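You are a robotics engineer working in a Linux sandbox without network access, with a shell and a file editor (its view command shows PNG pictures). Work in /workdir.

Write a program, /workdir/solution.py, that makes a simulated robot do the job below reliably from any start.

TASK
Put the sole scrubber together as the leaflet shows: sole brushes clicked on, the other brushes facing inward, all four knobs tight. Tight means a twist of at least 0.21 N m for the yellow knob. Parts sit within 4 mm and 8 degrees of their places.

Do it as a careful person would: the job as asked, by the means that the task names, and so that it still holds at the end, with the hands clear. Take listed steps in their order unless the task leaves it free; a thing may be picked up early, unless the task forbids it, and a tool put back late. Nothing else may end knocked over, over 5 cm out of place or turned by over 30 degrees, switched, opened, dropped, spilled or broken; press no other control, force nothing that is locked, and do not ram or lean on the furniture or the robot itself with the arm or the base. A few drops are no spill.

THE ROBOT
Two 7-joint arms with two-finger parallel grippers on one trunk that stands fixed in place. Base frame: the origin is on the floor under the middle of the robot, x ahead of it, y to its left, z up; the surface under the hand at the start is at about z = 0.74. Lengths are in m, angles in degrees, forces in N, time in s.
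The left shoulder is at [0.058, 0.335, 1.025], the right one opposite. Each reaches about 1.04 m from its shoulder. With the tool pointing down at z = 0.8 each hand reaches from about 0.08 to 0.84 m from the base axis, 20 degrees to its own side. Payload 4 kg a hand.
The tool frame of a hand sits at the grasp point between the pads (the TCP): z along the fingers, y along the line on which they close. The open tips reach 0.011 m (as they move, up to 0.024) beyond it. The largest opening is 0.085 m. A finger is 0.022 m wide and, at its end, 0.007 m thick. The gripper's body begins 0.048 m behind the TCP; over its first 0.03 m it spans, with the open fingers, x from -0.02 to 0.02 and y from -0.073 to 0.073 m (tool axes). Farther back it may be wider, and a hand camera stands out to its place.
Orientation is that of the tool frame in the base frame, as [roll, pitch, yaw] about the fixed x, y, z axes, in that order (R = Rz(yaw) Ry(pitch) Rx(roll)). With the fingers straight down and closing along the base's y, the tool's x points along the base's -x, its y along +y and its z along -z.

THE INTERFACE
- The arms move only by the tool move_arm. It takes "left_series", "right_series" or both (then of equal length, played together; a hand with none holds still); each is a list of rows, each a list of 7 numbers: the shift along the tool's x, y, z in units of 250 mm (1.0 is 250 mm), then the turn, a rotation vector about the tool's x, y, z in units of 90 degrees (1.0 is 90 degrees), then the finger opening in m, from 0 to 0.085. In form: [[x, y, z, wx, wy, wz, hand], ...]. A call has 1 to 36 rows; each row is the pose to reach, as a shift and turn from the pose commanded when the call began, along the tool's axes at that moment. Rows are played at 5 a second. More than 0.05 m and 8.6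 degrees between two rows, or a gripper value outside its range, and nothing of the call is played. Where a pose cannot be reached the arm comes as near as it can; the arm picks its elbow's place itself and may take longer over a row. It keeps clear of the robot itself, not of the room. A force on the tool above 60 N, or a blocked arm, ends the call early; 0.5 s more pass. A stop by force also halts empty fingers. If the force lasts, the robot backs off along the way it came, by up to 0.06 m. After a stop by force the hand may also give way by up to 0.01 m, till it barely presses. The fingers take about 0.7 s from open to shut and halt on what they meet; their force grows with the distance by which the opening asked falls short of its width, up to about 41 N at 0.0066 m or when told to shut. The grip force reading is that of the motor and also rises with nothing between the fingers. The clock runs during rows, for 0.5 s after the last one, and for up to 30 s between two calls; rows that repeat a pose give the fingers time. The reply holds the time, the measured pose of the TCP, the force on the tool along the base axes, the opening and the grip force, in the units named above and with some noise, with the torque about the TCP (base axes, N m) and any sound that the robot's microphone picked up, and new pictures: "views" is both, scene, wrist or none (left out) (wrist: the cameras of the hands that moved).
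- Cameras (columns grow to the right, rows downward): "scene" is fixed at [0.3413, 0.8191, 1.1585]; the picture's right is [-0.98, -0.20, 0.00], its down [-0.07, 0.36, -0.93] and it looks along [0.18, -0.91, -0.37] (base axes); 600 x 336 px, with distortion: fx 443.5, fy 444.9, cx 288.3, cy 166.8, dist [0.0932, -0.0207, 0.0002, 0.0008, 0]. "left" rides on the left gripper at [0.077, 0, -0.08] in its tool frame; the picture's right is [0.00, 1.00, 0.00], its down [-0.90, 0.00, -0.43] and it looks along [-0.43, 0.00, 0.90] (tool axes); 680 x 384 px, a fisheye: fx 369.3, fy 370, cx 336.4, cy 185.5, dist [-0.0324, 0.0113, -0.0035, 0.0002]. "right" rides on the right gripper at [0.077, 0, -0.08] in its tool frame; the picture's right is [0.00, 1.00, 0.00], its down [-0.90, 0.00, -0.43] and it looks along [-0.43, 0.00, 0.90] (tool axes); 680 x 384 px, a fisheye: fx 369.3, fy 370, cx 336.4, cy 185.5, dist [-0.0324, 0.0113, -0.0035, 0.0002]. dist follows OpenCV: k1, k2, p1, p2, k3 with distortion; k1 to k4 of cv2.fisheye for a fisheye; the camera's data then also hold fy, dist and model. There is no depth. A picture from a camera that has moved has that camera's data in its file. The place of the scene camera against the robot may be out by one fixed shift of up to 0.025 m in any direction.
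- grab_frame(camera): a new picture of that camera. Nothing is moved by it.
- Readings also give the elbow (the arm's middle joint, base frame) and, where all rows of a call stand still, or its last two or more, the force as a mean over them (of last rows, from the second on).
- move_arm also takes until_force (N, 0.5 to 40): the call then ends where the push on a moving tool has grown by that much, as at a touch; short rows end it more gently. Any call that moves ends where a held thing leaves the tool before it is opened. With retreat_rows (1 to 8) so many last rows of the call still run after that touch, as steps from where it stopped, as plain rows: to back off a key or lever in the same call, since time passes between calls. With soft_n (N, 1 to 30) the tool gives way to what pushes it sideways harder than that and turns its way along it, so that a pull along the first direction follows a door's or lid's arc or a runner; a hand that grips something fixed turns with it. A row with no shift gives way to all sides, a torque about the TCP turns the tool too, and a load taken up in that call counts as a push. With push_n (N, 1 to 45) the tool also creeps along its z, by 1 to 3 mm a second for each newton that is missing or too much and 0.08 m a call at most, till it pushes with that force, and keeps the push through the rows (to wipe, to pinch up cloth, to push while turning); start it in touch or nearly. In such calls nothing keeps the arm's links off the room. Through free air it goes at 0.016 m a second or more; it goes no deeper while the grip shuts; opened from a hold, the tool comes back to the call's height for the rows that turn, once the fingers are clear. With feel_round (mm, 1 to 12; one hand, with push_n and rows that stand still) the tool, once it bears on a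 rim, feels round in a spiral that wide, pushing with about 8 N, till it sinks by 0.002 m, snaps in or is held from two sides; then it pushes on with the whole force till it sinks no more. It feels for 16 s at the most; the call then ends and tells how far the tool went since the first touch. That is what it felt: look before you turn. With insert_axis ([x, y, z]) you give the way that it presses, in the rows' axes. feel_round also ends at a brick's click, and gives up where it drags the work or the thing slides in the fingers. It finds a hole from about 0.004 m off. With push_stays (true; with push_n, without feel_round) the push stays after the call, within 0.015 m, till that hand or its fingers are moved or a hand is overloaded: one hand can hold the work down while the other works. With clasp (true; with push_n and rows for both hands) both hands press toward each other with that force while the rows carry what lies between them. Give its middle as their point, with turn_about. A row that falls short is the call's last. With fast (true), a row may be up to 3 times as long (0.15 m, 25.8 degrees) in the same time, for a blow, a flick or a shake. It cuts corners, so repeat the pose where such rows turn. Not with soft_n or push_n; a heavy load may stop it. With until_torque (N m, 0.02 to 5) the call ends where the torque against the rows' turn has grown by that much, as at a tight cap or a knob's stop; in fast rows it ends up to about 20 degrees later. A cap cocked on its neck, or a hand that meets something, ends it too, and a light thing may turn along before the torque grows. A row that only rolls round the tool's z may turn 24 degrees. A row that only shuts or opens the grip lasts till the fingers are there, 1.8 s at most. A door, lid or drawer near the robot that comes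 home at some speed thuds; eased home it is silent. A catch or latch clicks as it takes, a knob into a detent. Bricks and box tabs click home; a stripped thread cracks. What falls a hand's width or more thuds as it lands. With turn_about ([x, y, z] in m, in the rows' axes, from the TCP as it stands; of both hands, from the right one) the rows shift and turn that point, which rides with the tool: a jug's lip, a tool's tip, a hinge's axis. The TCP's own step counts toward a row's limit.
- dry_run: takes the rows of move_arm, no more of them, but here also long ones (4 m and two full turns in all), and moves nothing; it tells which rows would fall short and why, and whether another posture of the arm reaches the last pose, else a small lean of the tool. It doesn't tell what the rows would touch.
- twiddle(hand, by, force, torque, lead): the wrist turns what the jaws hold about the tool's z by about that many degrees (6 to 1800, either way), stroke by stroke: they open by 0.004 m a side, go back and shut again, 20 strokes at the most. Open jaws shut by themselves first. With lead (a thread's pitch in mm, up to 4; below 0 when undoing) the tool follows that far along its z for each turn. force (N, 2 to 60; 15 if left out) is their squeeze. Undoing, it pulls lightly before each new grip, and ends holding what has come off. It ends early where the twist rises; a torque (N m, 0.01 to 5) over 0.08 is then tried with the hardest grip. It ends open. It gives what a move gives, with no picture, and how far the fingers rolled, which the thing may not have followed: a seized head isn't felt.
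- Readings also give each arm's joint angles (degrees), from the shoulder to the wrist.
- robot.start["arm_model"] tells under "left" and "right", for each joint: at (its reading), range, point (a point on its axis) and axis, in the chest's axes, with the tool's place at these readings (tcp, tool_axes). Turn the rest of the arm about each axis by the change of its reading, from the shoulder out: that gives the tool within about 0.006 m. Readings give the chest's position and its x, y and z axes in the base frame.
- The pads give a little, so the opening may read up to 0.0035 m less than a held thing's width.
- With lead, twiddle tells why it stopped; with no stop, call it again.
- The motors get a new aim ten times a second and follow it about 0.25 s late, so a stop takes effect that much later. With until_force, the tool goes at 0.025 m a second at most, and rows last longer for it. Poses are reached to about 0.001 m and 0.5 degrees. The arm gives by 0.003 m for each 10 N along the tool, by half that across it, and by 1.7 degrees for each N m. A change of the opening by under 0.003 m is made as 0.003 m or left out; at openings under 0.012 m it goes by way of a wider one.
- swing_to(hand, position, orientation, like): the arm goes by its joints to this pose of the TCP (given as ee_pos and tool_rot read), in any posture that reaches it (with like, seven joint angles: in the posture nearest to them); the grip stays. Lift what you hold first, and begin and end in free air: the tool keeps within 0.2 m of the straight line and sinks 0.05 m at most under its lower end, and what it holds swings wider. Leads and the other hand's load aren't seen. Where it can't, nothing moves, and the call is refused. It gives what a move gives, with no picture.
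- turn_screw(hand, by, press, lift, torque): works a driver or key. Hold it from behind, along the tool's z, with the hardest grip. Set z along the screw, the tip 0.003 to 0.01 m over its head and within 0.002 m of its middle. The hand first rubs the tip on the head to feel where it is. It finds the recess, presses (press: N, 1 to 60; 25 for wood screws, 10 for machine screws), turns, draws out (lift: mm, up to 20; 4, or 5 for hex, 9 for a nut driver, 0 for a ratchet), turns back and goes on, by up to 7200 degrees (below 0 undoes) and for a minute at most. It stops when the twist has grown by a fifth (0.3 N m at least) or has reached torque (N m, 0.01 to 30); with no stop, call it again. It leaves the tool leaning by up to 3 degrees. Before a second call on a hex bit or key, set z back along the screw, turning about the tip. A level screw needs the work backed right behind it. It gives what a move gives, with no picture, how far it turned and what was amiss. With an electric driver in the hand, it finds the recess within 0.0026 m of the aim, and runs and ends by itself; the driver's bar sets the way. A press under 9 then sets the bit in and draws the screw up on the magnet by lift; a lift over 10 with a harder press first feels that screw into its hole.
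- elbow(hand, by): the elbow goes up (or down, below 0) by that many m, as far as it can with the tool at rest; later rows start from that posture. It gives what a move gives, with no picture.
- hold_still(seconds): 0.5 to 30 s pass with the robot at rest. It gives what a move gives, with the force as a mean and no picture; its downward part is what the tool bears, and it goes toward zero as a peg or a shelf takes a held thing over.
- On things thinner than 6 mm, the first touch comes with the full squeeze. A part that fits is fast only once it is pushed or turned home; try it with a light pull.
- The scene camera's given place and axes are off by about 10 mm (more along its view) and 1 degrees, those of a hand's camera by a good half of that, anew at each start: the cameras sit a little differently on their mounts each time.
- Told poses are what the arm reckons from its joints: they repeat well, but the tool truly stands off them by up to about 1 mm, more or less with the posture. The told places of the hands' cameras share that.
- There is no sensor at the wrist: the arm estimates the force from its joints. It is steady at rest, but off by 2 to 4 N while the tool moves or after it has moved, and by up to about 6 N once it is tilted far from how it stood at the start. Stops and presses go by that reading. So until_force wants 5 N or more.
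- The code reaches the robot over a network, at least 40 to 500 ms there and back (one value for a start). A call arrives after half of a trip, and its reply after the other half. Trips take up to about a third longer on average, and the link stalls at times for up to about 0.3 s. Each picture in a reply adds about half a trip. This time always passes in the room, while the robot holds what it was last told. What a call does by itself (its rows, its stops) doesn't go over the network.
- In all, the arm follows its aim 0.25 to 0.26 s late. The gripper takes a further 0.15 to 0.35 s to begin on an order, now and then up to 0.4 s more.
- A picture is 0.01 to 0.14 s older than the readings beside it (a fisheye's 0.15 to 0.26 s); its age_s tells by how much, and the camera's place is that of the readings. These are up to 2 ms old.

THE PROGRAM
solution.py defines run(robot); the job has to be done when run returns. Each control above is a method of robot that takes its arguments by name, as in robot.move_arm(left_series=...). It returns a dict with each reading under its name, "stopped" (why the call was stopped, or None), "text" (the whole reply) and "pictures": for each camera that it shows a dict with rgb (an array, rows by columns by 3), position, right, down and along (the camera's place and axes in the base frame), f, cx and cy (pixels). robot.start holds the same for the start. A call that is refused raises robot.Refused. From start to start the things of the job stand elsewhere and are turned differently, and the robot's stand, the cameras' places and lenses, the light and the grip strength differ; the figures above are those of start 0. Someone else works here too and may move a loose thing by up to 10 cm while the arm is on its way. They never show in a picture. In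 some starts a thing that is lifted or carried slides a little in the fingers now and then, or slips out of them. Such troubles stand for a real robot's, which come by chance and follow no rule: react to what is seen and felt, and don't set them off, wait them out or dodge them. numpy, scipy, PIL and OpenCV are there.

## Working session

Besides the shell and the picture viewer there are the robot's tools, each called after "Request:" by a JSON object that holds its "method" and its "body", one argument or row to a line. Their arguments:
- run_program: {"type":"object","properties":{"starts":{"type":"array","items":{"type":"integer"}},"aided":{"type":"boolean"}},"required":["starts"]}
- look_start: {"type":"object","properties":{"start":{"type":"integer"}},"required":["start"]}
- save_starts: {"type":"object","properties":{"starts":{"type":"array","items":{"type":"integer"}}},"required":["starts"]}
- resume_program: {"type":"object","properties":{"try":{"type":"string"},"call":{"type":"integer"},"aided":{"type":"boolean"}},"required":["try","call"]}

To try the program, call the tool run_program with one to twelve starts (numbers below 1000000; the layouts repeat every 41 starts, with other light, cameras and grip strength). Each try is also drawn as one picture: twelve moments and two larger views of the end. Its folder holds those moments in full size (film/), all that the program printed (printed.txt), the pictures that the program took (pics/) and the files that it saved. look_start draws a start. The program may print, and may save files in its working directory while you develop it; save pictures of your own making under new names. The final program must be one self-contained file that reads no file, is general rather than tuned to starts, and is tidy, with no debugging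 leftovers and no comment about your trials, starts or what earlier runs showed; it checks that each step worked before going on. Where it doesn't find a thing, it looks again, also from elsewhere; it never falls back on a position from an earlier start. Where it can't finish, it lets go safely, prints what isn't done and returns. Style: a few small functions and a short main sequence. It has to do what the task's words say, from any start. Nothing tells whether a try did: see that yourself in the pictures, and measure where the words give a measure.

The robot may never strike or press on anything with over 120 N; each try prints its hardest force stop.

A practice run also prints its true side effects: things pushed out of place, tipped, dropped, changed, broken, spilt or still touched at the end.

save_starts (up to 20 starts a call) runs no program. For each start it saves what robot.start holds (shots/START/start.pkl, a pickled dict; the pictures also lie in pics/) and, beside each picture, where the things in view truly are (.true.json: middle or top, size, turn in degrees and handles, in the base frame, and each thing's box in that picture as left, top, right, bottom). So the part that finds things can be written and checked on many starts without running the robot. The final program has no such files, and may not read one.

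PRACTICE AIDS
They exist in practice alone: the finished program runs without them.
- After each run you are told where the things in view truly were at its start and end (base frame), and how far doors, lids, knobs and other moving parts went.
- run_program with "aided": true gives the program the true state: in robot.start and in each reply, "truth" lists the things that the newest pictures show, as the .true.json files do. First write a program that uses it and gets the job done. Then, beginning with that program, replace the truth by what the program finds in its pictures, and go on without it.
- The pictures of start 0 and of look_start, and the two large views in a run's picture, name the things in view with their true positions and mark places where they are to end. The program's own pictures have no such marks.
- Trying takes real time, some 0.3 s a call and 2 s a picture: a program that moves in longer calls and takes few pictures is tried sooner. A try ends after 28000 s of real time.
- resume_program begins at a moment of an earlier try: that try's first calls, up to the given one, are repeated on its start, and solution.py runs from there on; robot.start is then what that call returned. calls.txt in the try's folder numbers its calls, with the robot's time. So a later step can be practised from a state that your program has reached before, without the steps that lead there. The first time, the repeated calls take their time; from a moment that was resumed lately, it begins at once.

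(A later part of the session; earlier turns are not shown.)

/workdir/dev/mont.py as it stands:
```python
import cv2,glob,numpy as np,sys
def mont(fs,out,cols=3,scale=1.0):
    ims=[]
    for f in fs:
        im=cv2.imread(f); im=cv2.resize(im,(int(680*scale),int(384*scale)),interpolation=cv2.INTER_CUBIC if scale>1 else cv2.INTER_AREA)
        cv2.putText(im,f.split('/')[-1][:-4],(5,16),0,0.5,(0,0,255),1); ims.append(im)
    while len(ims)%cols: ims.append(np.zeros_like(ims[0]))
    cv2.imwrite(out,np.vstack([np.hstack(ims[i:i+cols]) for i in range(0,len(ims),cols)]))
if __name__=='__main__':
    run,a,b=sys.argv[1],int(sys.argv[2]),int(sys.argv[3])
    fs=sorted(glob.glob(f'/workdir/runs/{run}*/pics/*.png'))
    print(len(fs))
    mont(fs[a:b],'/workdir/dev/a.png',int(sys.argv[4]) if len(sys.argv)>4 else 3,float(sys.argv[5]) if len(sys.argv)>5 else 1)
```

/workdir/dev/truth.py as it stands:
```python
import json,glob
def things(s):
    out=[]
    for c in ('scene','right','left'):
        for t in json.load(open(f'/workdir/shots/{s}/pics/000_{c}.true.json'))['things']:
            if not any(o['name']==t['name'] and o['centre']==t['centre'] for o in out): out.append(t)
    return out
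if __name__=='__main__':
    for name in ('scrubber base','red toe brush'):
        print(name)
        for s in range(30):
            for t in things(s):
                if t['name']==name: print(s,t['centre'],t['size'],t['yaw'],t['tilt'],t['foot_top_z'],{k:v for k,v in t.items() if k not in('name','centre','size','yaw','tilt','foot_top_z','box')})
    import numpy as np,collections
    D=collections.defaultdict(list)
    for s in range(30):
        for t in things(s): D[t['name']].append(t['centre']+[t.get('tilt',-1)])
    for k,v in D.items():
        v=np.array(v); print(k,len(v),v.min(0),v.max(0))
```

View /workdir/dev/b.png

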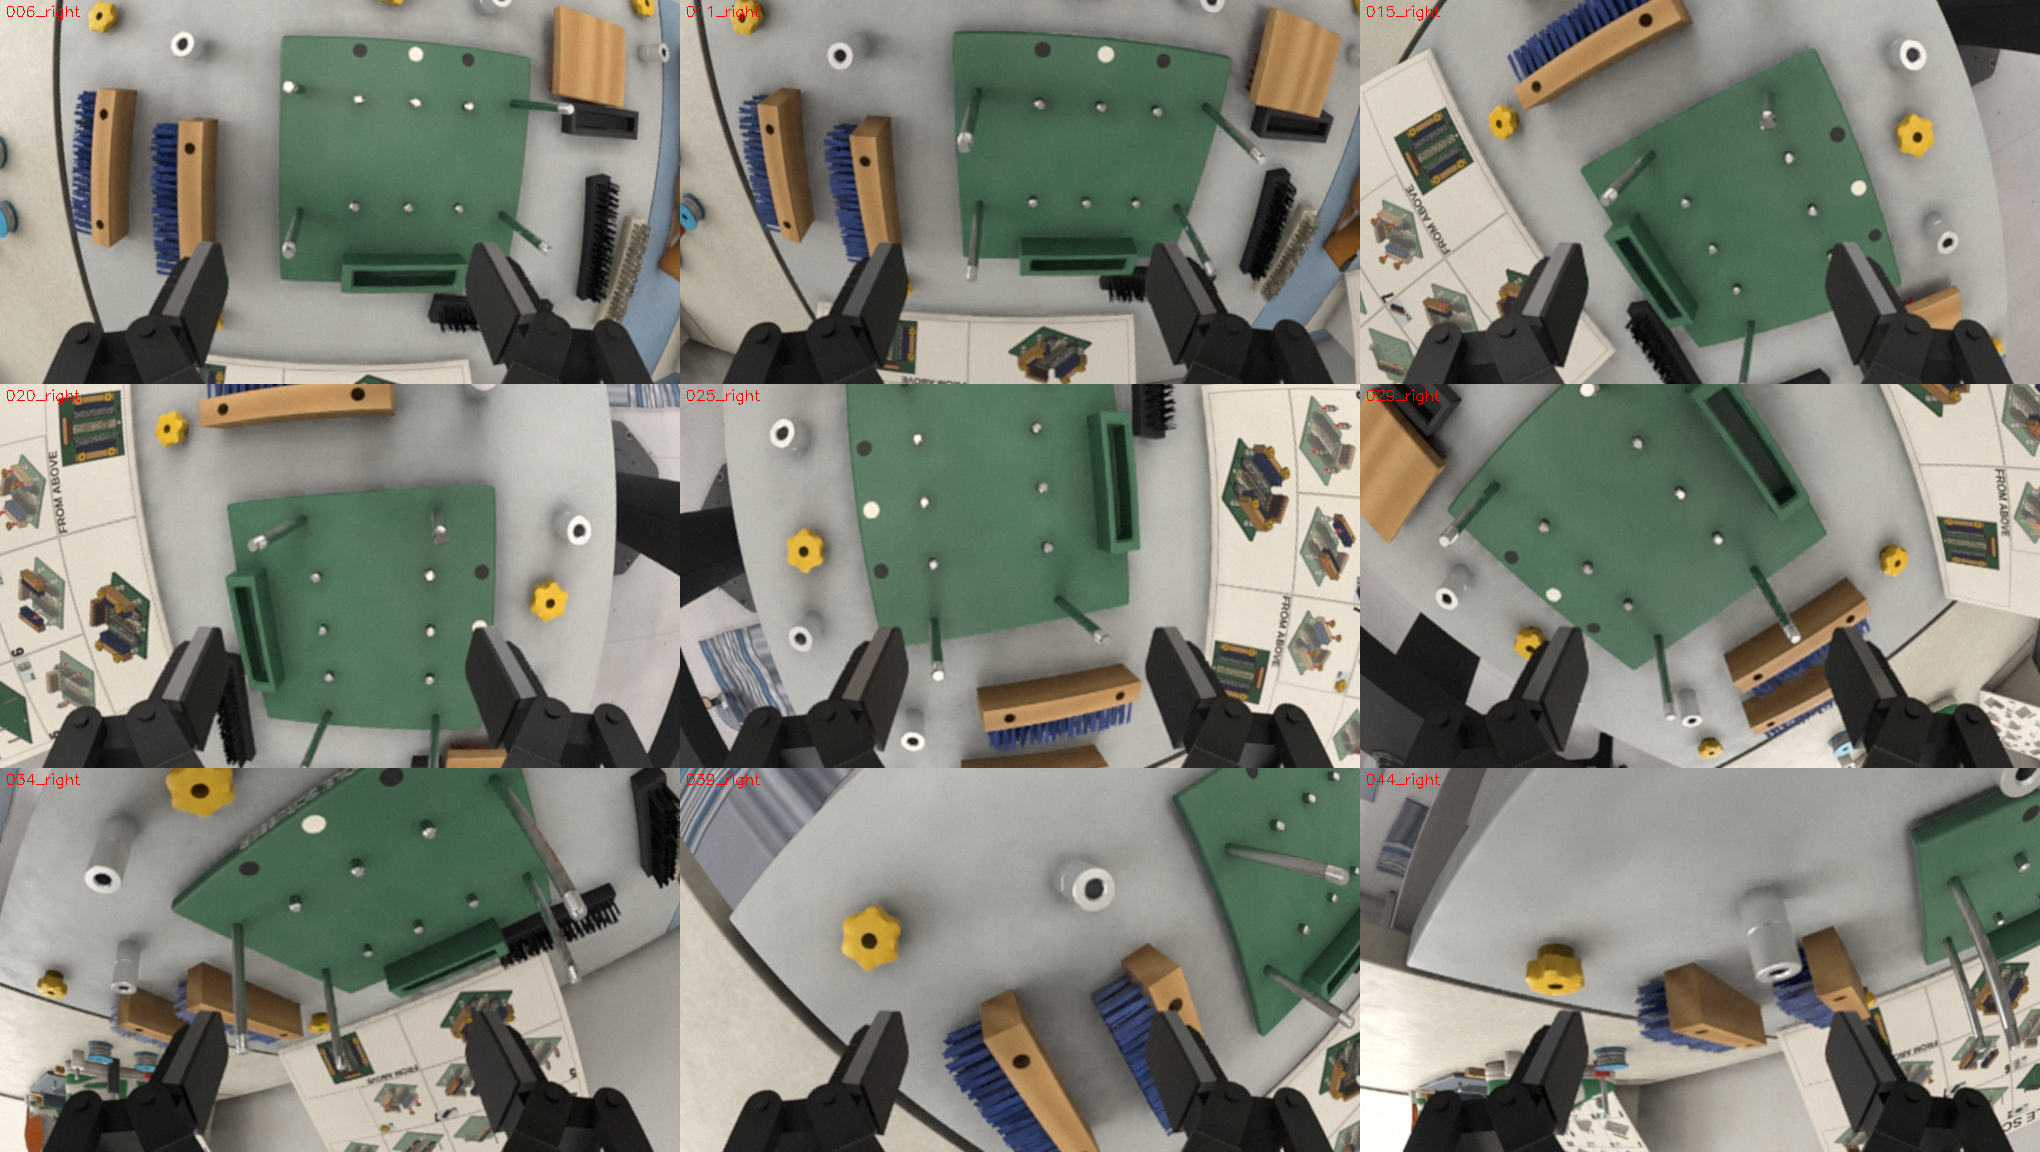

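View /workdir/dev/a.png

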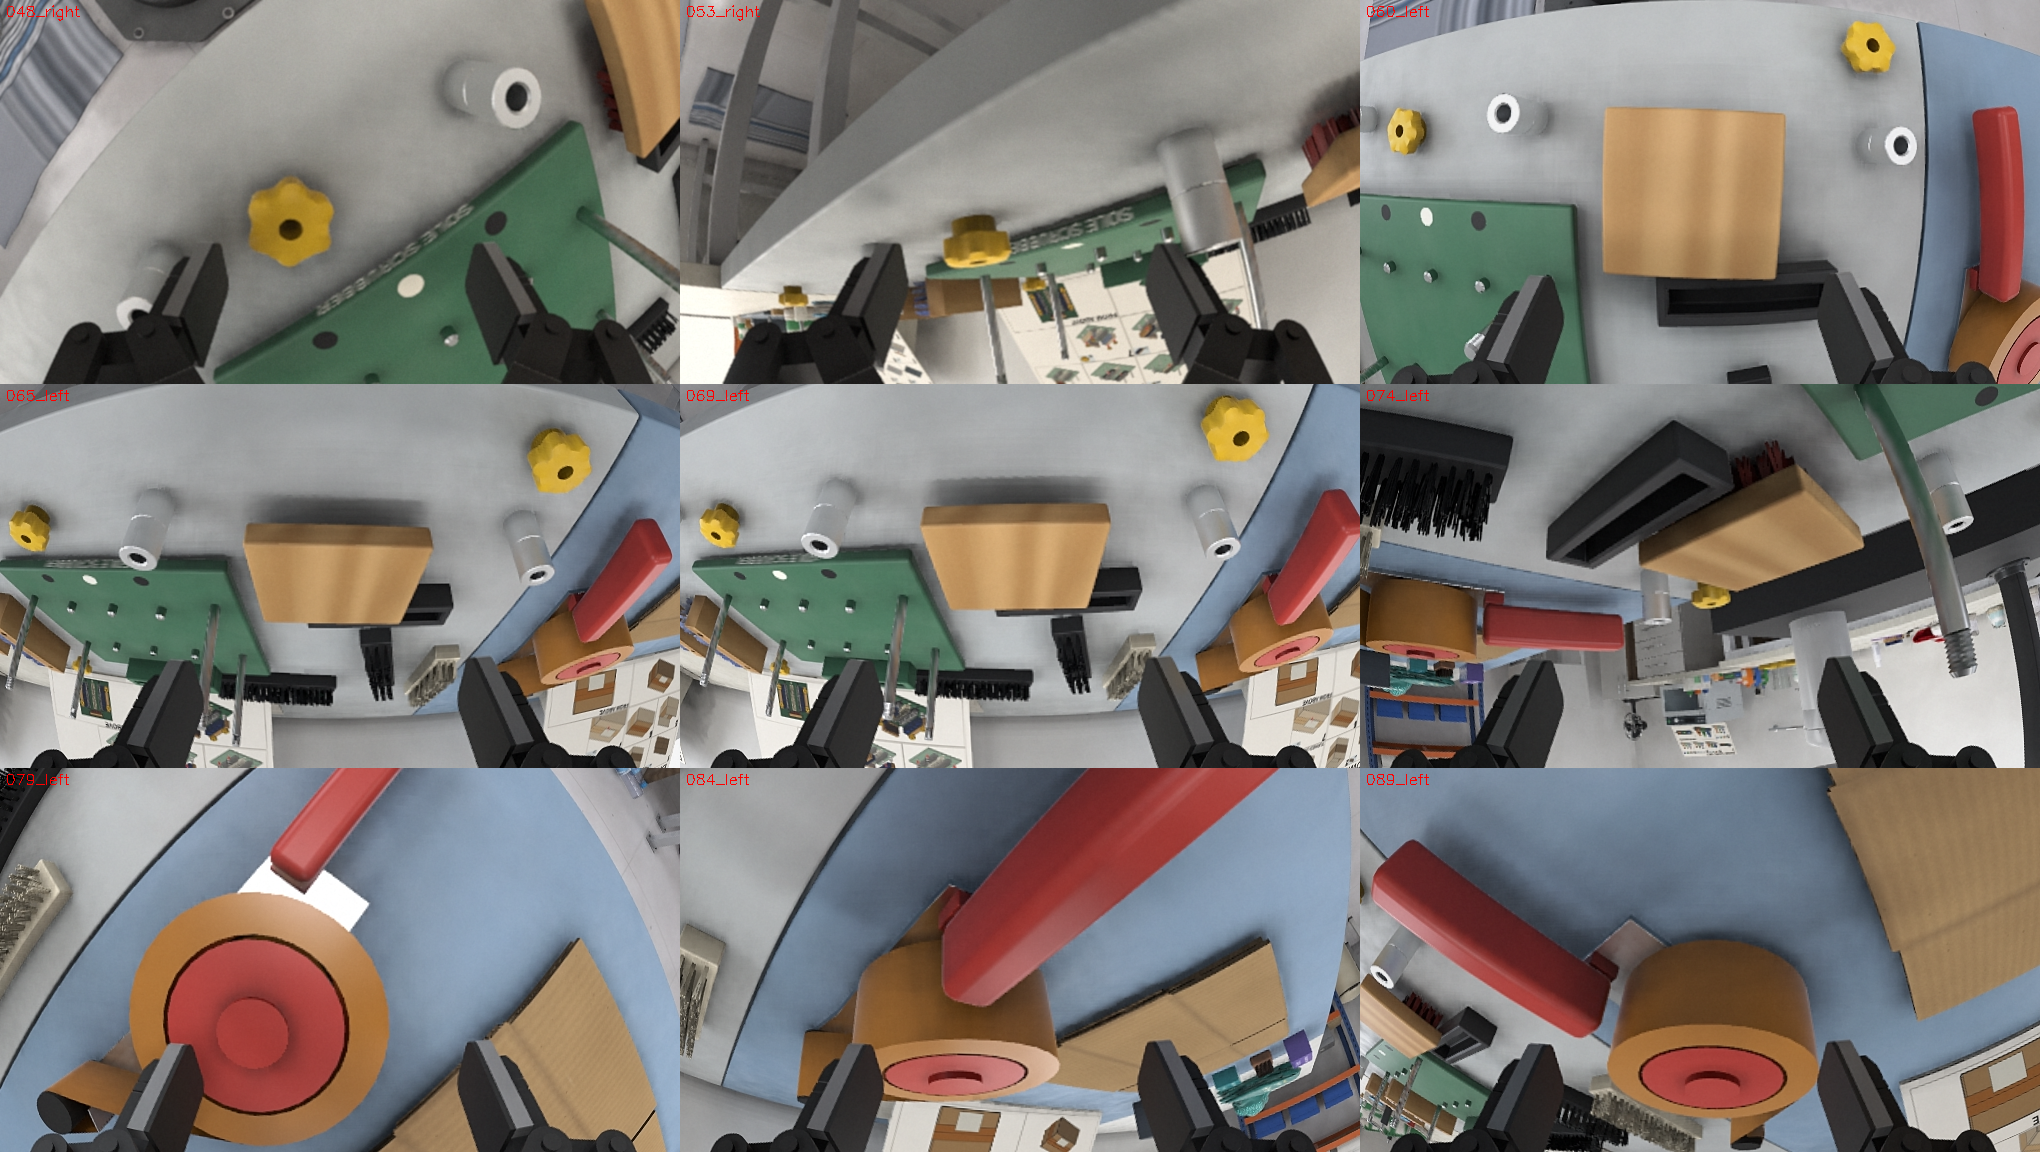

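```bash
cd /workdir && python3 -c "
import pickle,numpy as np
for s in range(30):
    d=pickle.load(open(f'shots/{s}/start.pkl','rb'))
    print(s,d['left_ee_pos'],d['left_joint angles'],d['right_ee_pos'],d['right_joint angles'],d['pictures']['left']['f'],d['pictures']['right']['f'],d['pictures']['left']['rgb'].shape[:2], np.round(d['pictures']['scene']['position'],1))
" | sed 's/, /,/g'
```

```text
0 [0.5002,0.2124,1.0384] [-24.4,38.4,-73.4,80.5,36.5,87.5,133.2] [0.443,-0.1237,1.1278] [11.5,18.5,-25.0,71.0,7.8,92.1,144.8] 369.3 369.3 (384,680) [0.3 0.8 1.2]
1 [0.459,0.2895,1.1036] [135.2,-45.0,74.9,83.8,44.9,105.1,128.5] [0.4452,-0.1165,1.077] [8.4,20.4,-30.2,78.7,10.2,83.5,141.9] 369.3 369.3 (384,680) [-0.  -1.   1.2]
2 [0.4398,0.1346,1.1169] [8.2,17.7,-27.5,74.3,8.1,89.9,145.4] [0.4751,-0.2622,1.0613] [-32.1,27.8,-65.5,84.1,25.2,84.2,146.7] 369.3 369.3 (384,680) [0.1 0.7 1.1]
3 [0.4389,0.1367,1.0854] [5.9,18.0,-29.6,80.2,8.8,84.1,144.8] [0.4136,-0.2014,1.1058] [-27.2,17.6,-64.0,84.7,15.8,87.3,143.5] 369.3 369.3 (384,680) [ 0.2 -0.8  1.2]
4 [0.4243,0.1777,1.0754] [-5.3,14.9,-36.4,86.9,8.8,81.2,148.4] [0.4016,-0.2239,1.1096] [-38.7,18.6,-75.9,86.9,18.1,88.4,143.0] 369.3 369.3 (384,680) [ 0.2 -0.8  1.1]
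5 [0.3053,0.5763,1.0593] [-46.4,5.8,-1.3,97.9,0.1,76.3,-134.9] [0.429,-0.1654,1.0971] [-9.4,17.7,-46.4,81.7,12.7,86.0,143.5] 369.3 369.3 (384,680) [ 0.1 -1.1  1.1]
6 [0.4971,0.219,1.0547] [-14.8,25.9,-45.8,79.6,18.4,82.1,149.4] [0.426,-0.1734,1.1185] [-9.4,16.1,-44.6,79.0,11.2,89.4,145.8] 369.3 369.3 (384,680) [ 0.2 -0.7  1.1]
7 [0.4498,0.095,1.0347] [10.8,23.9,-30.5,81.9,12.1,77.5,138.1] [0.4602,-0.2896,1.0292] [-42.2,33.0,-77.4,91.9,32.4,81.5,141.7] 369.3 369.3 (384,680) [0.2 0.7 1.1]
8 [0.5105,0.1867,1.0387] [-11.6,30.8,-49.7,77.5,23.2,82.1,142.8] [0.4119,-0.2053,1.1147] [-27.2,16.3,-62.4,83.7,14.4,88.5,145.4] 369.3 369.3 (384,680) [ 0.3 -0.8  1.2]
9 [0.5239,0.1445,1.0291] [-1.8,32.8,-42.0,73.2,21.5,81.8,141.4] [0.4912,-0.3894,1.0341] [29.2,23.5,55.0,88.1,-19.5,78.4,-152.4] 369.3 369.3 (384,680) [ 0.  -0.8  1.1]
10 [0.4177,0.1918,1.073] [1.1,11.7,-24.7,89.6,5.0,79.8,153.9] [0.5029,-0.2052,1.0371] [-12.7,27.9,-45.7,80.2,19.9,80.1,146.9] 369.3 369.3 (384,680) [0.2 0.7 1.1]
11 [0.5009,0.2107,1.0605] [-23.7,37.1,-73.2,77.2,35.2,90.3,134.5] [0.4434,-0.121,1.0787] [6.2,20.3,-32.8,79.0,10.9,83.8,141.5] 369.3 369.3 (384,680) [ 0.3 -0.8  1.3]
12 [0.4529,0.2998,1.044] [-45.8,38.4,-88.8,91.2,38.5,88.3,135.9] [0.4397,-0.1342,1.1227] [6.8,18.0,-29.8,73.2,8.9,91.0,144.8] 369.3 369.3 (384,680) [0.6 0.8 1.3]
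13 [0.4507,0.0918,1.1034] [17.4,21.5,-21.8,70.9,7.8,89.0,142.0] [0.4285,-0.3342,1.1165] [118.9,-32.6,80.9,87.2,32.4,97.2,145.0] 369.3 369.3 (384,680) [ 0.2 -0.8  1.3]
14 [0.4128,0.3542,1.0985] [114.4,-37.0,74.5,92.5,35.9,97.2,141.5] [0.4482,-0.1035,1.0968] [13.7,20.8,-25.1,73.6,8.6,87.5,142.2] 369.3 369.3 (384,680) [0.6 0.8 1.3]
15 [0.511,0.1844,1.0396] [-1.8,26.4,-31.4,77.4,13.6,79.8,150.7] [0.4176,-0.1926,1.1224] [-22.8,17.6,-60.7,80.7,15.3,90.5,143.3] 369.3 369.3 (384,680) [ 0.1 -1.2  1.4]
16 [0.4873,0.241,1.0312] [-19.4,25.0,-46.9,85.7,18.5,77.3,151.0] [0.4408,-0.1324,1.081] [4.6,19.0,-32.7,80.1,10.4,83.7,143.1] 369.3 369.3 (384,680) [0.4 0.8 1.1]
17 [0.5379,0.0773,1.03] [17.3,34.5,-20.5,63.6,11.6,83.7,144.3] [0.4647,-0.2835,1.0694] [-41.2,33.4,-81.3,85.3,32.9,89.0,140.9] 369.3 369.3 (384,680) [ 0.1 -0.7  1.2]
18 [0.434,0.1536,1.0821] [-14.6,23.6,-60.1,82.2,20.4,85.7,135.2] [0.3973,-0.2312,1.1184] [-41.5,17.6,-77.3,86.4,17.2,89.6,144.7] 369.3 369.3 (384,680) [0.4 0.8 1.1]
19 [0.4435,0.1214,1.1131] [8.7,19.4,-29.6,73.2,9.4,89.8,143.0] [0.4908,-0.2338,1.0328] [-23.4,29.2,-57.5,84.3,24.7,80.0,144.9] 369.3 369.3 (384,680) [ 0.3 -0.9  1.1]
20 [0.4246,0.1768,1.0976] [-20.2,20.8,-62.0,82.8,18.3,87.3,138.9] [0.4662,-0.2797,1.0506] [-39.7,32.3,-77.0,87.7,31.6,84.9,141.8] 369.3 369.3 (384,680) [ 0.3 -1.1  1.4]
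21 [0.4253,0.1746,1.1238] [-15.4,18.2,-54.6,78.2,14.8,91.0,142.5] [0.4163,-0.1961,1.0953] [-25.6,18.5,-63.2,85.8,16.5,85.7,142.3] 369.3 369.3 (384,680) [0.2 1.1 1.3]
22 [0.4402,0.1324,1.094] [3.1,19.3,-35.3,77.9,11.1,86.1,142.4] [0.4952,-0.224,1.0468] [-23.8,31.7,-63.3,81.2,28.2,84.0,141.2] 369.3 369.3 (384,680) [0.1 0.9 1.3]
23 [0.4243,0.1767,1.1047] [0.3,13.3,-29.2,82.2,6.5,86.1,150.8] [0.4847,-0.2456,1.0198] [-25.6,28.6,-57.2,87.7,24.3,77.1,146.0] 369.3 369.3 (384,680) [0.3 0.7 1.3]
24 [0.4237,0.1787,1.0961] [4.3,12.5,-23.2,84.2,4.9,84.3,152.5] [0.4981,-0.2181,1.0483] [-19.7,29.5,-56.1,80.2,24.3,82.9,144.2] 369.3 369.3 (384,680) [-0.   1.1  1.2]
25 [0.4061,0.2148,1.0919] [-34.2,18.9,-71.4,88.6,17.9,85.4,142.3] [0.4211,-0.1848,1.0896] [-20.9,18.8,-59.2,85.3,16.2,84.9,141.6] 369.3 369.3 (384,680) [0.4 0.7 1.2]
26 [0.4986,0.2158,1.037] [-25.3,38.4,-74.2,81.3,36.8,87.1,133.2] [0.4405,-0.132,1.099] [5.2,18.8,-32.3,77.1,9.9,86.9,143.4] 369.3 369.3 (384,680) [ 0.  -0.7  1.2]
27 [0.4976,0.2183,1.0505] [-16.1,27.0,-48.5,80.0,20.1,81.9,147.9] [0.4474,-0.1067,1.0893] [12.9,20.5,-25.5,75.4,8.7,85.9,142.5] 369.3 369.3 (384,680) [ 0.2 -1.1  1.4]
28 [0.4508,0.3034,1.0633] [-46.6,39.4,-92.8,88.8,39.3,92.5,135.3] [0.4404,-0.1317,1.1155] [4.6,18.9,-33.8,74.2,10.4,90.0,143.1] 369.3 369.3 (384,680) [ 0.1 -1.   1.4]
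29 [0.4417,0.1253,1.095] [7.1,19.2,-30.7,77.0,9.7,86.4,143.1] [0.4155,-0.1979,1.0882] [-29.7,21.9,-71.6,87.1,20.8,85.9,137.8] 369.3 369.3 (384,680) [0.4 0.7 1.2]
```

```bash
cd /workdir
cat > dev/base.py <<'EOF'
import numpy as np, cv2, pickle
from scipy.spatial.transform import Rotation as Rot
from scipy.optimize import least_squares

UP = np.array([0.0, 0.0, 1.0])

def rot(axis, deg):
    a = np.asarray(axis, float)
    return cv2.Rodrigues(a / np.linalg.norm(a) * np.radians(deg))[0]

def rotvec(v):
    return cv2.Rodrigues(np.asarray(v, float))[0]

def down(yaw=180.0):
    return rot(UP, yaw) @ np.diag([-1.0, 1.0, -1.0])

def split(R):
    axis = np.cross(-UP, R[:, 2]); s = np.linalg.norm(axis)
    swing = axis / max(s, 1e-9) * np.arctan2(s, -R[2, 2])
    T = rotvec(-swing) @ R
    return swing, np.degrees(np.arctan2(-T[1, 0], -T[0, 0]))

class Kin:
    def __init__(s, model, chest):
        s.at = np.array(model['at']); s.lim = np.array(model['range'])
        s.pt = np.array(model['point']) + chest
        s.ax = np.array(model['axis']); s.ax /= np.linalg.norm(s.ax, axis=1)[:, None]
        s.tcp = np.array(model['tcp']) + chest; s.axes = np.array(model['tool_axes']).T
    def fk(s, q):
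        R, t = np.eye(3), np.zeros(3); P = []; A = []
        for a, p, d in zip(s.ax, s.pt, np.radians(q - s.at)):
            P.append(R @ p + t); A.append(R @ a)
            Q = rotvec(a * d); t = R @ (p - Q @ p) + t; R = R @ Q
        return R @ s.tcp + t, R @ s.axes, np.array(P), np.array(A)
    def ik(s, p, R, q0):
        q = np.array(q0, float)
        for _ in range(40):
            tp, tR, P, A = s.fk(q)
            e = np.r_[p - tp, 0.3 * cv2.Rodrigues(R @ tR.T)[0].ravel()]
            if np.linalg.norm(e) < 3e-4: break
            J = np.r_[np.cross(A, tp - P).T, 0.3 * A.T]; J[:, 2] = 0
            dq = np.degrees(J.T @ np.linalg.solve(J @ J.T + 1e-4 * np.eye(6), e))
            q += dq * min(1, 25 / np.abs(dq).max())
            q[3] = max(q[3], 3)
        q = (q + 180) % 360 - 180
        return q, np.linalg.norm(e)

class Arm:
    def __init__(s, robot, side, state):
        s.r, s.side, s.state = robot, side, state
        s.kin = Kin(robot.start['arm_model'][side], np.array(robot.start['chest position'])) if 'arm_model' in robot.start else None
        s.w = min(0.085, state['r'][side + '_grip_width'])
        s.shoulder = np.array([0.06, 0.335 if side == 'left' else -0.335, 1.025])
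    p = property(lambda s: np.array(s.state['r'][s.side + '_ee_pos'], float))
    R = property(lambda s: Rot.from_euler('xyz', s.state['r'][s.side + '_tool_rot'], degrees=True).as_matrix())
    q = property(lambda s: np.array(s.state['r'][s.side + '_joint angles'], float))
    F = property(lambda s: np.array(s.state['r'][s.side + '_contact_force'], float))
    width = property(lambda s: s.state['r'][s.side + '_grip_width'])
    def az(s, p):
        d = p - s.shoulder
        return np.degrees(np.arctan2(d[1], d[0]))
    def ik(s, p, R):
        az = s.az(p - 0.31 * R[:, 2]); sg = 1 if s.side == 'right' else -1
        return s.kin.ik(np.array(p, float), R, [sg * az, 30, 0, 80, 0, 70, 0])
    def call(s, name, **kw):
        r = getattr(s.r, name)(**kw); s.state['r'] = {**s.state['r'], **r}
        return r
    def swing(s, p, R):
        q, e = s.ik(np.array(p), R)
        return s.call('swing_to', hand=s.side, position=[float(x) for x in p], orientation=Rot.from_matrix(R).as_euler('xyz', degrees=True).tolist(), like=q.tolist())
    def path(s, p0, R0, p, R, step=0.045, turn=8.0):
        (s0, y0), (s1, y1) = split(R0), split(R)
        dy = (y1 - y0 + 180) % 360 - 180
        if abs(dy) > 25:
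            a0, a1 = s.az(p0 - 0.31 * R0[:, 2]), s.az(p - 0.31 * R[:, 2])
            dy = (y1 - a1) % 360 + a1 - (y0 - a0) % 360 - a0
        n = int(max(1, np.ceil(np.linalg.norm(p - p0) / step), np.ceil((abs(dy) + np.degrees(np.linalg.norm(s1 - s0))) / turn)))
        return [(p0 + (p - p0) * t, rotvec(s0 + (s1 - s0) * t) @ down(y0 + dy * t)) for t in np.arange(1, n + 1) / n]
    def play(s, poses, hold=0, **kw):
        poses = [tuple(x) + ((s.w,) if len(x) == 2 else ()) for x in poses]
        poses += [poses[-1]] * hold
        while poses:
            p0, R0 = s.p, s.R
            rows = []; prev = np.zeros(3)
            for p, R, w in poses[:20] if len(poses) > 36 else poses:
                rv = Rot.from_matrix(R0.T @ R).as_rotvec(degrees=True)
                if np.linalg.norm(rv) > 165 and rows: break
                rows.append([*map(float, R0.T @ (p - p0) / 0.25), *map(float, rv / 90), float(w)])
            poses = poses[len(rows):]
            r = s.call('move_arm', **{s.side + '_series': rows}, **kw); s.w = rows[-1][6]
            if r['stopped']: break
        return r
    def go(s, p=None, R=None, w=None, step=0.04, turn=7.0, hold=1, **kw):
        p = s.p if p is None else np.array(p, float); R = s.R if R is None else R
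        if w is not None: s.w = w
        return s.play(s.path(s.p, s.R, p, R, step, turn), hold, **kw)
    def look(s):
        r = s.r.grab_frame(camera=s.side)
        s.state['truth'] = r.get('truth')
        pic = r['pictures'][s.side]
        PICS.append(dict(pic, side=s.side, p=s.p, R=s.R, truth=r.get('truth'), width=s.width))
        return PICS[-1]
PICS = []
CAM = np.array([0.077, 0, -0.08]); ALONG = np.array([-0.43, 0, 0.903])
def brief(A, r, tag=''):
    print(tag, r['time_s'], r[A.side + '_ee_pos'], r[A.side + '_tool_rot'], 'F', r[A.side + '_contact_force'], 'T', r[A.side + '_ft_torque'], 'w', r[A.side + '_grip_width'], r[A.side + '_finger_force'], 'q', np.round(r[A.side + '_joint angles']).astype(int).tolist(), r['stopped'],
          [l for l in r['text'].split('\n') if not l.startswith(('time_s', 'left_', 'right_', 'chest', 'left joints', 'right joints'))])
EOF
cat > dev/t1.py <<'EOF'
import sys; sys.path.insert(0,'dev')
from base import *
import time
class Fake: pass
for s0 in (0,1):
    rb=Fake(); rb.start=pickle.load(open(f'shots/{s0}/start.pkl','rb'))
    o=pickle.load(open('shots/13/start.pkl','rb'))
    for side in ('left','right'):
        A=Arm(rb,side,{'r':rb.start})
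        p,R,P,_=A.kin.fk(np.array(o[side+'_joint angles'])); print(side,p-o[side+'_ee_pos'], np.linalg.norm(P[3]-P[1]),np.linalg.norm(P[5]-P[3]),np.linalg.norm(P[5]-p))
        t=time.time()
        for yaw in (90,180,270):
            for pos in ([0.5,0,0.8],[0.68,0,0.85]):
                q,e=A.ik(np.array(pos),down(yaw)); print(yaw,pos,q.round(),round(e,4))
        print(time.time()-t)
EOF
python3 dev/t1.py | head -34
```

```text
left [-0.00035405 -0.0003899  -0.00039792] 0.4207081583445108 0.3144957968292211 0.3095003271937062
90 [0.5, 0, 0.8] [37. 47.  0. 83.  0. 50. 53.] 0.0002
90 [0.68, 0, 0.85] [28. 68.  0. 27. -0. 85. 62.] 0.0
180 [0.5, 0, 0.8] [ 37.  47.   0.  83.  -0.  50. -37.] 0.0
180 [0.68, 0, 0.85] [ 28.  68.   0.  27.  -0.  85. -28.] 0.0001
270 [0.5, 0, 0.8] [  37.   47.    0.   83.   -0.   50. -127.] 0.0
270 [0.68, 0, 0.85] [  28.   68.    0.   27.   -0.   85. -118.] 0.0
0.0457000732421875
right [-0.00054804 -0.00042508 -0.00035705] 0.4207868681266379 0.314449475251643 0.3095000809139397
90 [0.5, 0, 0.8] [  37.   47.    0.   83.   -0.   50. -127.] 0.0
90 [0.68, 0, 0.85] [  28.   68.    0.   27.    0.   85. -118.] 0.0
180 [0.5, 0, 0.8] [ 37.  47.   0.  83.   0.  50. -37.] 0.0
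180 [0.68, 0, 0.85] [ 28.  68.   0.  27.   0.  85. -28.] 0.0001
270 [0.5, 0, 0.8] [37. 47.  0. 83.  0. 50. 53.] 0.0002
270 [0.68, 0, 0.85] [28. 68.  0. 27.  0. 85. 62.] 0.0
0.03510427474975586
left [-2.66641710e-05 -4.93325209e-04 -1.34611510e-04] 0.4207426795355638 0.31448553913722394 0.3095001473243735
90 [0.5, 0, 0.8] [37. 47.  0. 83.  0. 50. 53.] 0.0002
90 [0.68, 0, 0.85] [28. 68.  0. 27. -0. 85. 62.] 0.0
180 [0.5, 0, 0.8] [ 37.  47.   0.  83.   0.  50. -37.] 0.0
180 [0.68, 0, 0.85] [ 28.  68.   0.  27.  -0.  85. -28.] 0.0001
270 [0.5, 0, 0.8] [  37.   47.    0.   83.   -0.   50. -127.] 0.0
270 [0.68, 0, 0.85] [  28.   68.    0.   27.   -0.   85. -118.] 0.0
0.020538806915283203
right [-0.00023663 -0.00052058 -0.00012633] 0.42084119049386354 0.31439458547992016 0.3095008088988128
90 [0.5, 0, 0.8] [  37.   47.    0.   83.   -0.   50. -127.] 0.0
90 [0.68, 0, 0.85] [  28.   68.    0.   27.    0.   85. -118.] 0.0
180 [0.5, 0, 0.8] [ 37.  47.   0.  83.   0.  50. -37.] 0.0
180 [0.68, 0, 0.85] [ 28.  68.   0.  27.   0.  85. -28.] 0.0001
270 [0.5, 0, 0.8] [37. 47.  0. 83.  0. 50. 53.] 0.0002
270 [0.68, 0, 0.85] [28. 68.  0. 27.  0. 85. 62.] 0.0
0.013433694839477539
```

```bash
cd /workdir && cat dev/base.py > solution.py; cat >> solution.py <<'EOF'

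def view(A, target, dist, yaw=180, tilt=25.5):
    R = rot(UP, yaw) @ rot([0, 1, 0], 25.5 - tilt) @ down(0)
    p = np.array(target) - R @ (CAM + dist * ALONG)
    q, e = A.ik(p, R)
    if e > 1e-3 or abs(q[5]) > 112 or q[3] > 140:
        print('skip', target, dist, yaw, tilt, q.round(), e); return
    r = A.go(p, R, hold=2)
    brief(A, r, 'view %s' % np.round(p, 3))
    A.look()
def run(robot):
    st = {'r': robot.start}
    L, R = Arm(robot, 'left', st), Arm(robot, 'right', st)
    brief(L, L.swing([0.4, 0.45, 1.05], down(180)))
    brief(R, R.swing([0.45, -0.2, 1.05], down(180)))
    b = [0.565, 0, 0.76]
    for yaw, tilt, d in ((180, 25, 0.32), (180, 5, 0.32), (100, 25, 0.3), (270, 25, 0.3), (330, 25, 0.3), (330, 50, 0.3), (270, 45, 0.27), (220, 35, 0.25)):
        view(R, b, d, yaw, tilt)
    R.go([0.55, -0.2, 0.95], down(270))
    view(R, [0.591, -0.2, 0.77], 0.2, 270, 20)
    view(R, [0.591, -0.2, 0.77], 0.2, 180, 20)
    view(R, [0.591, -0.2, 0.77], 0.2, 90, 50)
    R.go([0.4, -0.4, 1.05], down(180))
    L.go([0.45, 0.25, 0.95], down(180))
    t = [0.452, 0.184, 0.756]
    view(L, t, 0.2, 180, 5)
    view(L, t, 0.22, 270, 70)
    view(L, t, 0.22, 270, 45)
    L.go([0.6, 0.25, 0.95], down(270))
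    view(L, [0.67, 0.26, 0.76], 0.2, 270, 50)
    view(L, [0.67, 0.26, 0.76], 0.2, 270, 20)
    view(L, [0.67, 0.26, 0.76], 0.2, 180, 20)
    pickle.dump(PICS, open('pics.pkl', 'wb'))
    # straddle the toe brush
    L.go([0.452, 0.184, 0.85], down(267))
    brief(L, L.go([0.452, 0.184, 0.79], down(267), hold=3))
    L.look()
    brief(L, L.go([0.452, 0.184, 0.765], down(267), step=0.003, until_force=8))
    L.look()
    brief(L, L.call('hold_still', seconds=1))
EOF
```

```text
(no output)
```

Request:
{"method": "run_program", "body": {
  "starts": [0],
  "aided": true
}}

```text
start 0: the program ran to its end; ended at 87 s after 45 calls; force stops 0; side effects: none; picture: runs/006_start0/film.png
truly, at the start (base frame, m): scrubber base middle [0.565, 0.0, 0.792], turned -92.0 degrees; red toe brush middle [0.452, 0.184, 0.756], turned 87.0 degrees; blue side brush middle [0.591, -0.2, 0.76], turned -96.0 degrees; blue side brush middle [0.555, -0.29, 0.76], turned -101.0 degrees; spacer sleeve middle [0.413, 0.073, 0.759], turned -18.0 degrees; spacer sleeve middle [0.427, 0.294, 0.759], turned 124.0 degrees; spacer sleeve middle [0.393, -0.076, 0.759], turned 144.0 degrees; spacer sleeve middle [0.456, -0.186, 0.759], turned 54.0 degrees; black sole brush middle [0.721, 0.108, 0.758], turned -9.0 degrees; cream sole brush middle [0.697, 0.294, 0.758], turned 87.0 degrees; black sole brush middle [0.646, 0.23, 0.758], turned 99.0 degrees; yellow knob middle [0.408, -0.015, 0.75], turned 108.0 degrees; yellow knob middle [0.368, 0.289, 0.75], turned 4.0 degrees; yellow knob middle [0.411, -0.287, 0.75], turned 41.0 degrees; yellow knob middle [0.718, -0.195, 0.75], turned -89.0 degrees; red tape gun middle [0.547, 0.424, 0.769], turned 10.0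 degrees
truly, at the end (base frame, m): scrubber base middle [0.565, 0.0, 0.792], turned -92.0 degrees; red toe brush middle [0.447, 0.184, 0.755], turned 87.0 degrees; blue side brush middle [0.591, -0.2, 0.76], turned -96.0 degrees; blue side brush middle [0.555, -0.29, 0.76], turned -101.0 degrees; spacer sleeve middle [0.413, 0.073, 0.759], turned -18.0 degrees; spacer sleeve middle [0.427, 0.294, 0.759], turned 124.0 degrees; spacer sleeve middle [0.393, -0.076, 0.759], turned 144.0 degrees; spacer sleeve middle [0.456, -0.186, 0.759], turned 54.0 degrees; black sole brush middle [0.721, 0.108, 0.758], turned -9.0 degrees; cream sole brush middle [0.697, 0.294, 0.758], turned 87.0 degrees; black sole brush middle [0.646, 0.23, 0.758], turned 99.0 degrees; yellow knob middle [0.408, -0.015, 0.75], turned 108.0 degrees; yellow knob middle [0.368, 0.289, 0.75], turned 4.0 degrees; yellow knob middle [0.411, -0.287, 0.75], turned 41.0 degrees; yellow knob middle [0.718, -0.195, 0.75], turned -89.0 degrees; red tape gun middle [0.547, 0.424, 0.769], turned 10.0 degrees
122.] 0.226423926769714
view [0.606 0.035 0.899] 40.0 [0.6065, 0.0346, 0.898] [-179.6, 9.6, 40.1] F [-0.3, 0.4, 0.0] T [-0.02, -0.22, 0.07] w 0.0852 0.1 q [33, 70, -7, 13, 7, 106, 5] None []
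view [ 0.591 -0.201  0.871] 44.4 [0.591, -0.2004, 0.8704] [180.0, -5.3, 90.0] F [-0.2, 1.2, 0.5] T [-0.17, -0.09, 0.11] w 0.0852 0.1 q [-2, 43, -22, 81, 11, 58, 69] None []
view [ 0.59  -0.2    0.871] 48.3 [0.5905, -0.2004, 0.8711] [-179.9, -5.7, 0.1] F [0.3, 1.0, -1.3] T [-0.17, 0.01, 0.04] w 0.0852 0.1 q [18, 38, 5, 87, -3, 50, -12] None []
view [ 0.591 -0.25   0.858] 52.7 [0.5911, -0.25, 0.8579] [179.8, 24.6, -90.0] F [-0.7, 1.5, -0.6] T [-0.22, 0.07, -0.06] w 0.0852 0.0 q [2, 43, 13, 85, -38, 62, -61] None []
view [0.425 0.184 0.853] 60.9 [0.426, 0.1843, 0.8537] [-179.9, -20.8, 0.2] F [-1.3, 1.5, 0.9] T [-0.17, -0.07, -0.02] w 0.0852 0.1 q [40, 20, 14, 132, 26, 12, -54] None []
view [0.452 0.28  0.828] 66.0 [0.452, 0.2793, 0.8277] [179.7, 44.6, 89.7] F [-2.7, 0.3, 0.3] T [0.12, -0.35, 0.29] w 0.0852 0.0 q [-47, 50, -36, 110, -23, 44, -53] None []
view [0.452 0.24  0.862] 67.8 [0.4521, 0.2408, 0.8628] [-179.8, 19.7, 90.2] F [-3.5, 0.0, 0.5] T [0.05, -0.49, -0.01] w 0.0852 0.0 q [-19, 30, -22, 113, -14, 40, -81] None []
view [0.67  0.31  0.848] 71.4 [0.6701, 0.31, 0.8475] [-179.8, 24.5, 89.9] F [-1.6, 1.7, 0.1] T [-0.19, -0.15, 0.09] w 0.0852 0.0 q [-18, 56, -19, 62, -10, 67, -79] None []
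view [0.67  0.259 0.861] 73.5 [0.6701, 0.259, 0.8605] [179.7, -5.7, 90.3] F [-2.3, 0.9, 0.3] T [-0.1, -0.28, -0.03] w 0.0852 0.0 q [8, 51, -4, 62, 9, 68, -104] None []
view [0.669 0.26  0.861] 77.5 [0.6693, 0.2605, 0.8615] [179.7, -5.1, -0.1] F [-1.8, -0.2, -1.3] T [0.11, -0.37, 0.1] w 0.0852 0.0 q [-7, 50, -27, 70, 24, 61, -22] None []
 82.8 [0.4528, 0.1841, 0.7896] [179.8, -0.1, 87.0] F [-3.7, 0.6, 0.1] T [-0.07, -0.57, -0.03] w 0.0852 0.1 q [18, 36, -4, 111, 5, 32, -112] None []
 85.5 [0.4537, 0.1833, 0.7703] [179.4, 0.1, 87.1] F [-4.1, -0.5, 3.0] T [0.15, -0.54, 0.01] w 0.0852 0.1 q [17, 39, -4, 112, 6, 29, -113] stopped in row 10 (left hand): the force on the tool changed by as much as was asked; the commanded pose now lies on the row's line, as far along as the tool got ["stopped in row 10 (left hand): the force on the tool changed by as much as was asked; the commanded pose now lies on the row's line, as far along as the tool got"]
 87.1 [0.4537, 0.1833, 0.7703] [179.4, 0.1, 87.1] F [-4.2, -0.7, 2.9] T [0.15, -0.55, 0.01] w 0.0852 0.1 q [17, 39, -4, 112, 6, 29, -113] None []
```

```bash
cd /workdir && head -12 runs/006_start0/printed.txt | cut -c1-330; python3 dev/mont.py 006 3 12; cp dev/a.png dev/b.png; python3 dev/mont.py 006 12 21
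```

```text
 6.5 [0.4, 0.4499, 1.0504] [-180.0, 0.1, -0.1] F [-2.9, 0.1, -0.3] T [0.03, -0.46, -0.05] w 0.0852 0.1 q [-20, 8, -1, 97, 0, 75, 20] None []
 15.4 [0.4499, -0.1998, 1.0501] [-180.0, 0.0, 0.2] F [0.2, 1.3, 0.5] T [-0.24, 0.13, 0.04] w 0.0852 0.0 q [18, 14, 0, 89, 0, 77, -18] None []
view [ 0.624 -0.     0.969] 17.8 [0.6245, -0.0007, 0.9693] [180.0, -0.6, -0.4] F [0.4, 0.1, 0.7] T [0.0, 0.02, -0.04] w 0.0852 0.1 q [30, 53, 0, 37, 0, 90, -31] None []
view [0.549 0.    0.977] 19.6 [0.5482, -0.0001, 0.9776] [-179.9, -20.1, 0.4] F [0.9, 0.8, -1.2] T [0.0, -0.13, -0.05] w 0.0852 0.0 q [44, 30, 6, 82, 12, 53, -45] None []
view [ 0.574 -0.05   0.951] 23.7 [0.5737, -0.0501, 0.9511] [-179.5, -0.6, -80.4] F [0.0, 0.5, -0.2] T [0.0, -0.05, 0.14] w 0.0852 0.1 q [38, 42, 19, 63, -12, 76, -101] None []
view [0.565 0.05  0.951] 30.3 [0.5645, 0.0509, 0.9518] [179.9, -0.4, 90.2] F [0.9, -0.6, -0.5] T [0.11, 0.0, -0.01] w 0.0852 0.0 q [30, 50, -18, 47, 14, 84, 46] None []
view [0.521 0.025 0.951] 33.1 [0.5219, 0.0251, 0.9514] [-179.9, -0.6, 149.8] F [-0.7, 0.4, 0.2] T [0.03, -0.08, 0.18] w 0.0852 0.1 q [23, 46, -32, 62, 22, 78, 99] None []
view [0.455 0.063 0.912] 35.0 [0.4552, 0.063, 0.9121] [179.9, 24.7, 150.1] F [1.6, 0.2, -0.3] T [0.03, -0.07, 0.08] w 0.0852 0.0 q [47, 41, -20, 80, 42, 68, 69] None []
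skip [0.565, 0, 0.76] 0.27 270 45 [  46.   90.    0.    3. -160. -138. -122.] 0.226423926769714
view [0.606 0.035 0.899] 40.0 [0.6065, 0.0346, 0.898] [-179.6, 9.6, 40.1] F [-0.3, 0.4, 0.0] T [-0.02, -0.22, 0.07] w 0.0852 0.1 q [33, 70, -7, 13, 7, 106, 5] None []
view [ 0.591 -0.201  0.871] 44.4 [0.591, -0.2004, 0.8704] [180.0, -5.3, 90.0] F [-0.2, 1.2, 0.5] T [-0.17, -0.09, 0.11] w 0.0852 0.1 q [-2, 43, -22, 81, 11, 58, 69] None []
view [ 0.59  -0.2    0.871] 48.3 [0.5905, -0.2004, 0.8711] [-179.9, -5.7, 0.1] F [0.3, 1.0, -1.3] T [-0.17, 0.01, 0.04] w 0.0852 0.1 q [18, 38, 5, 87, -3, 50, -12] None []
21
21
```

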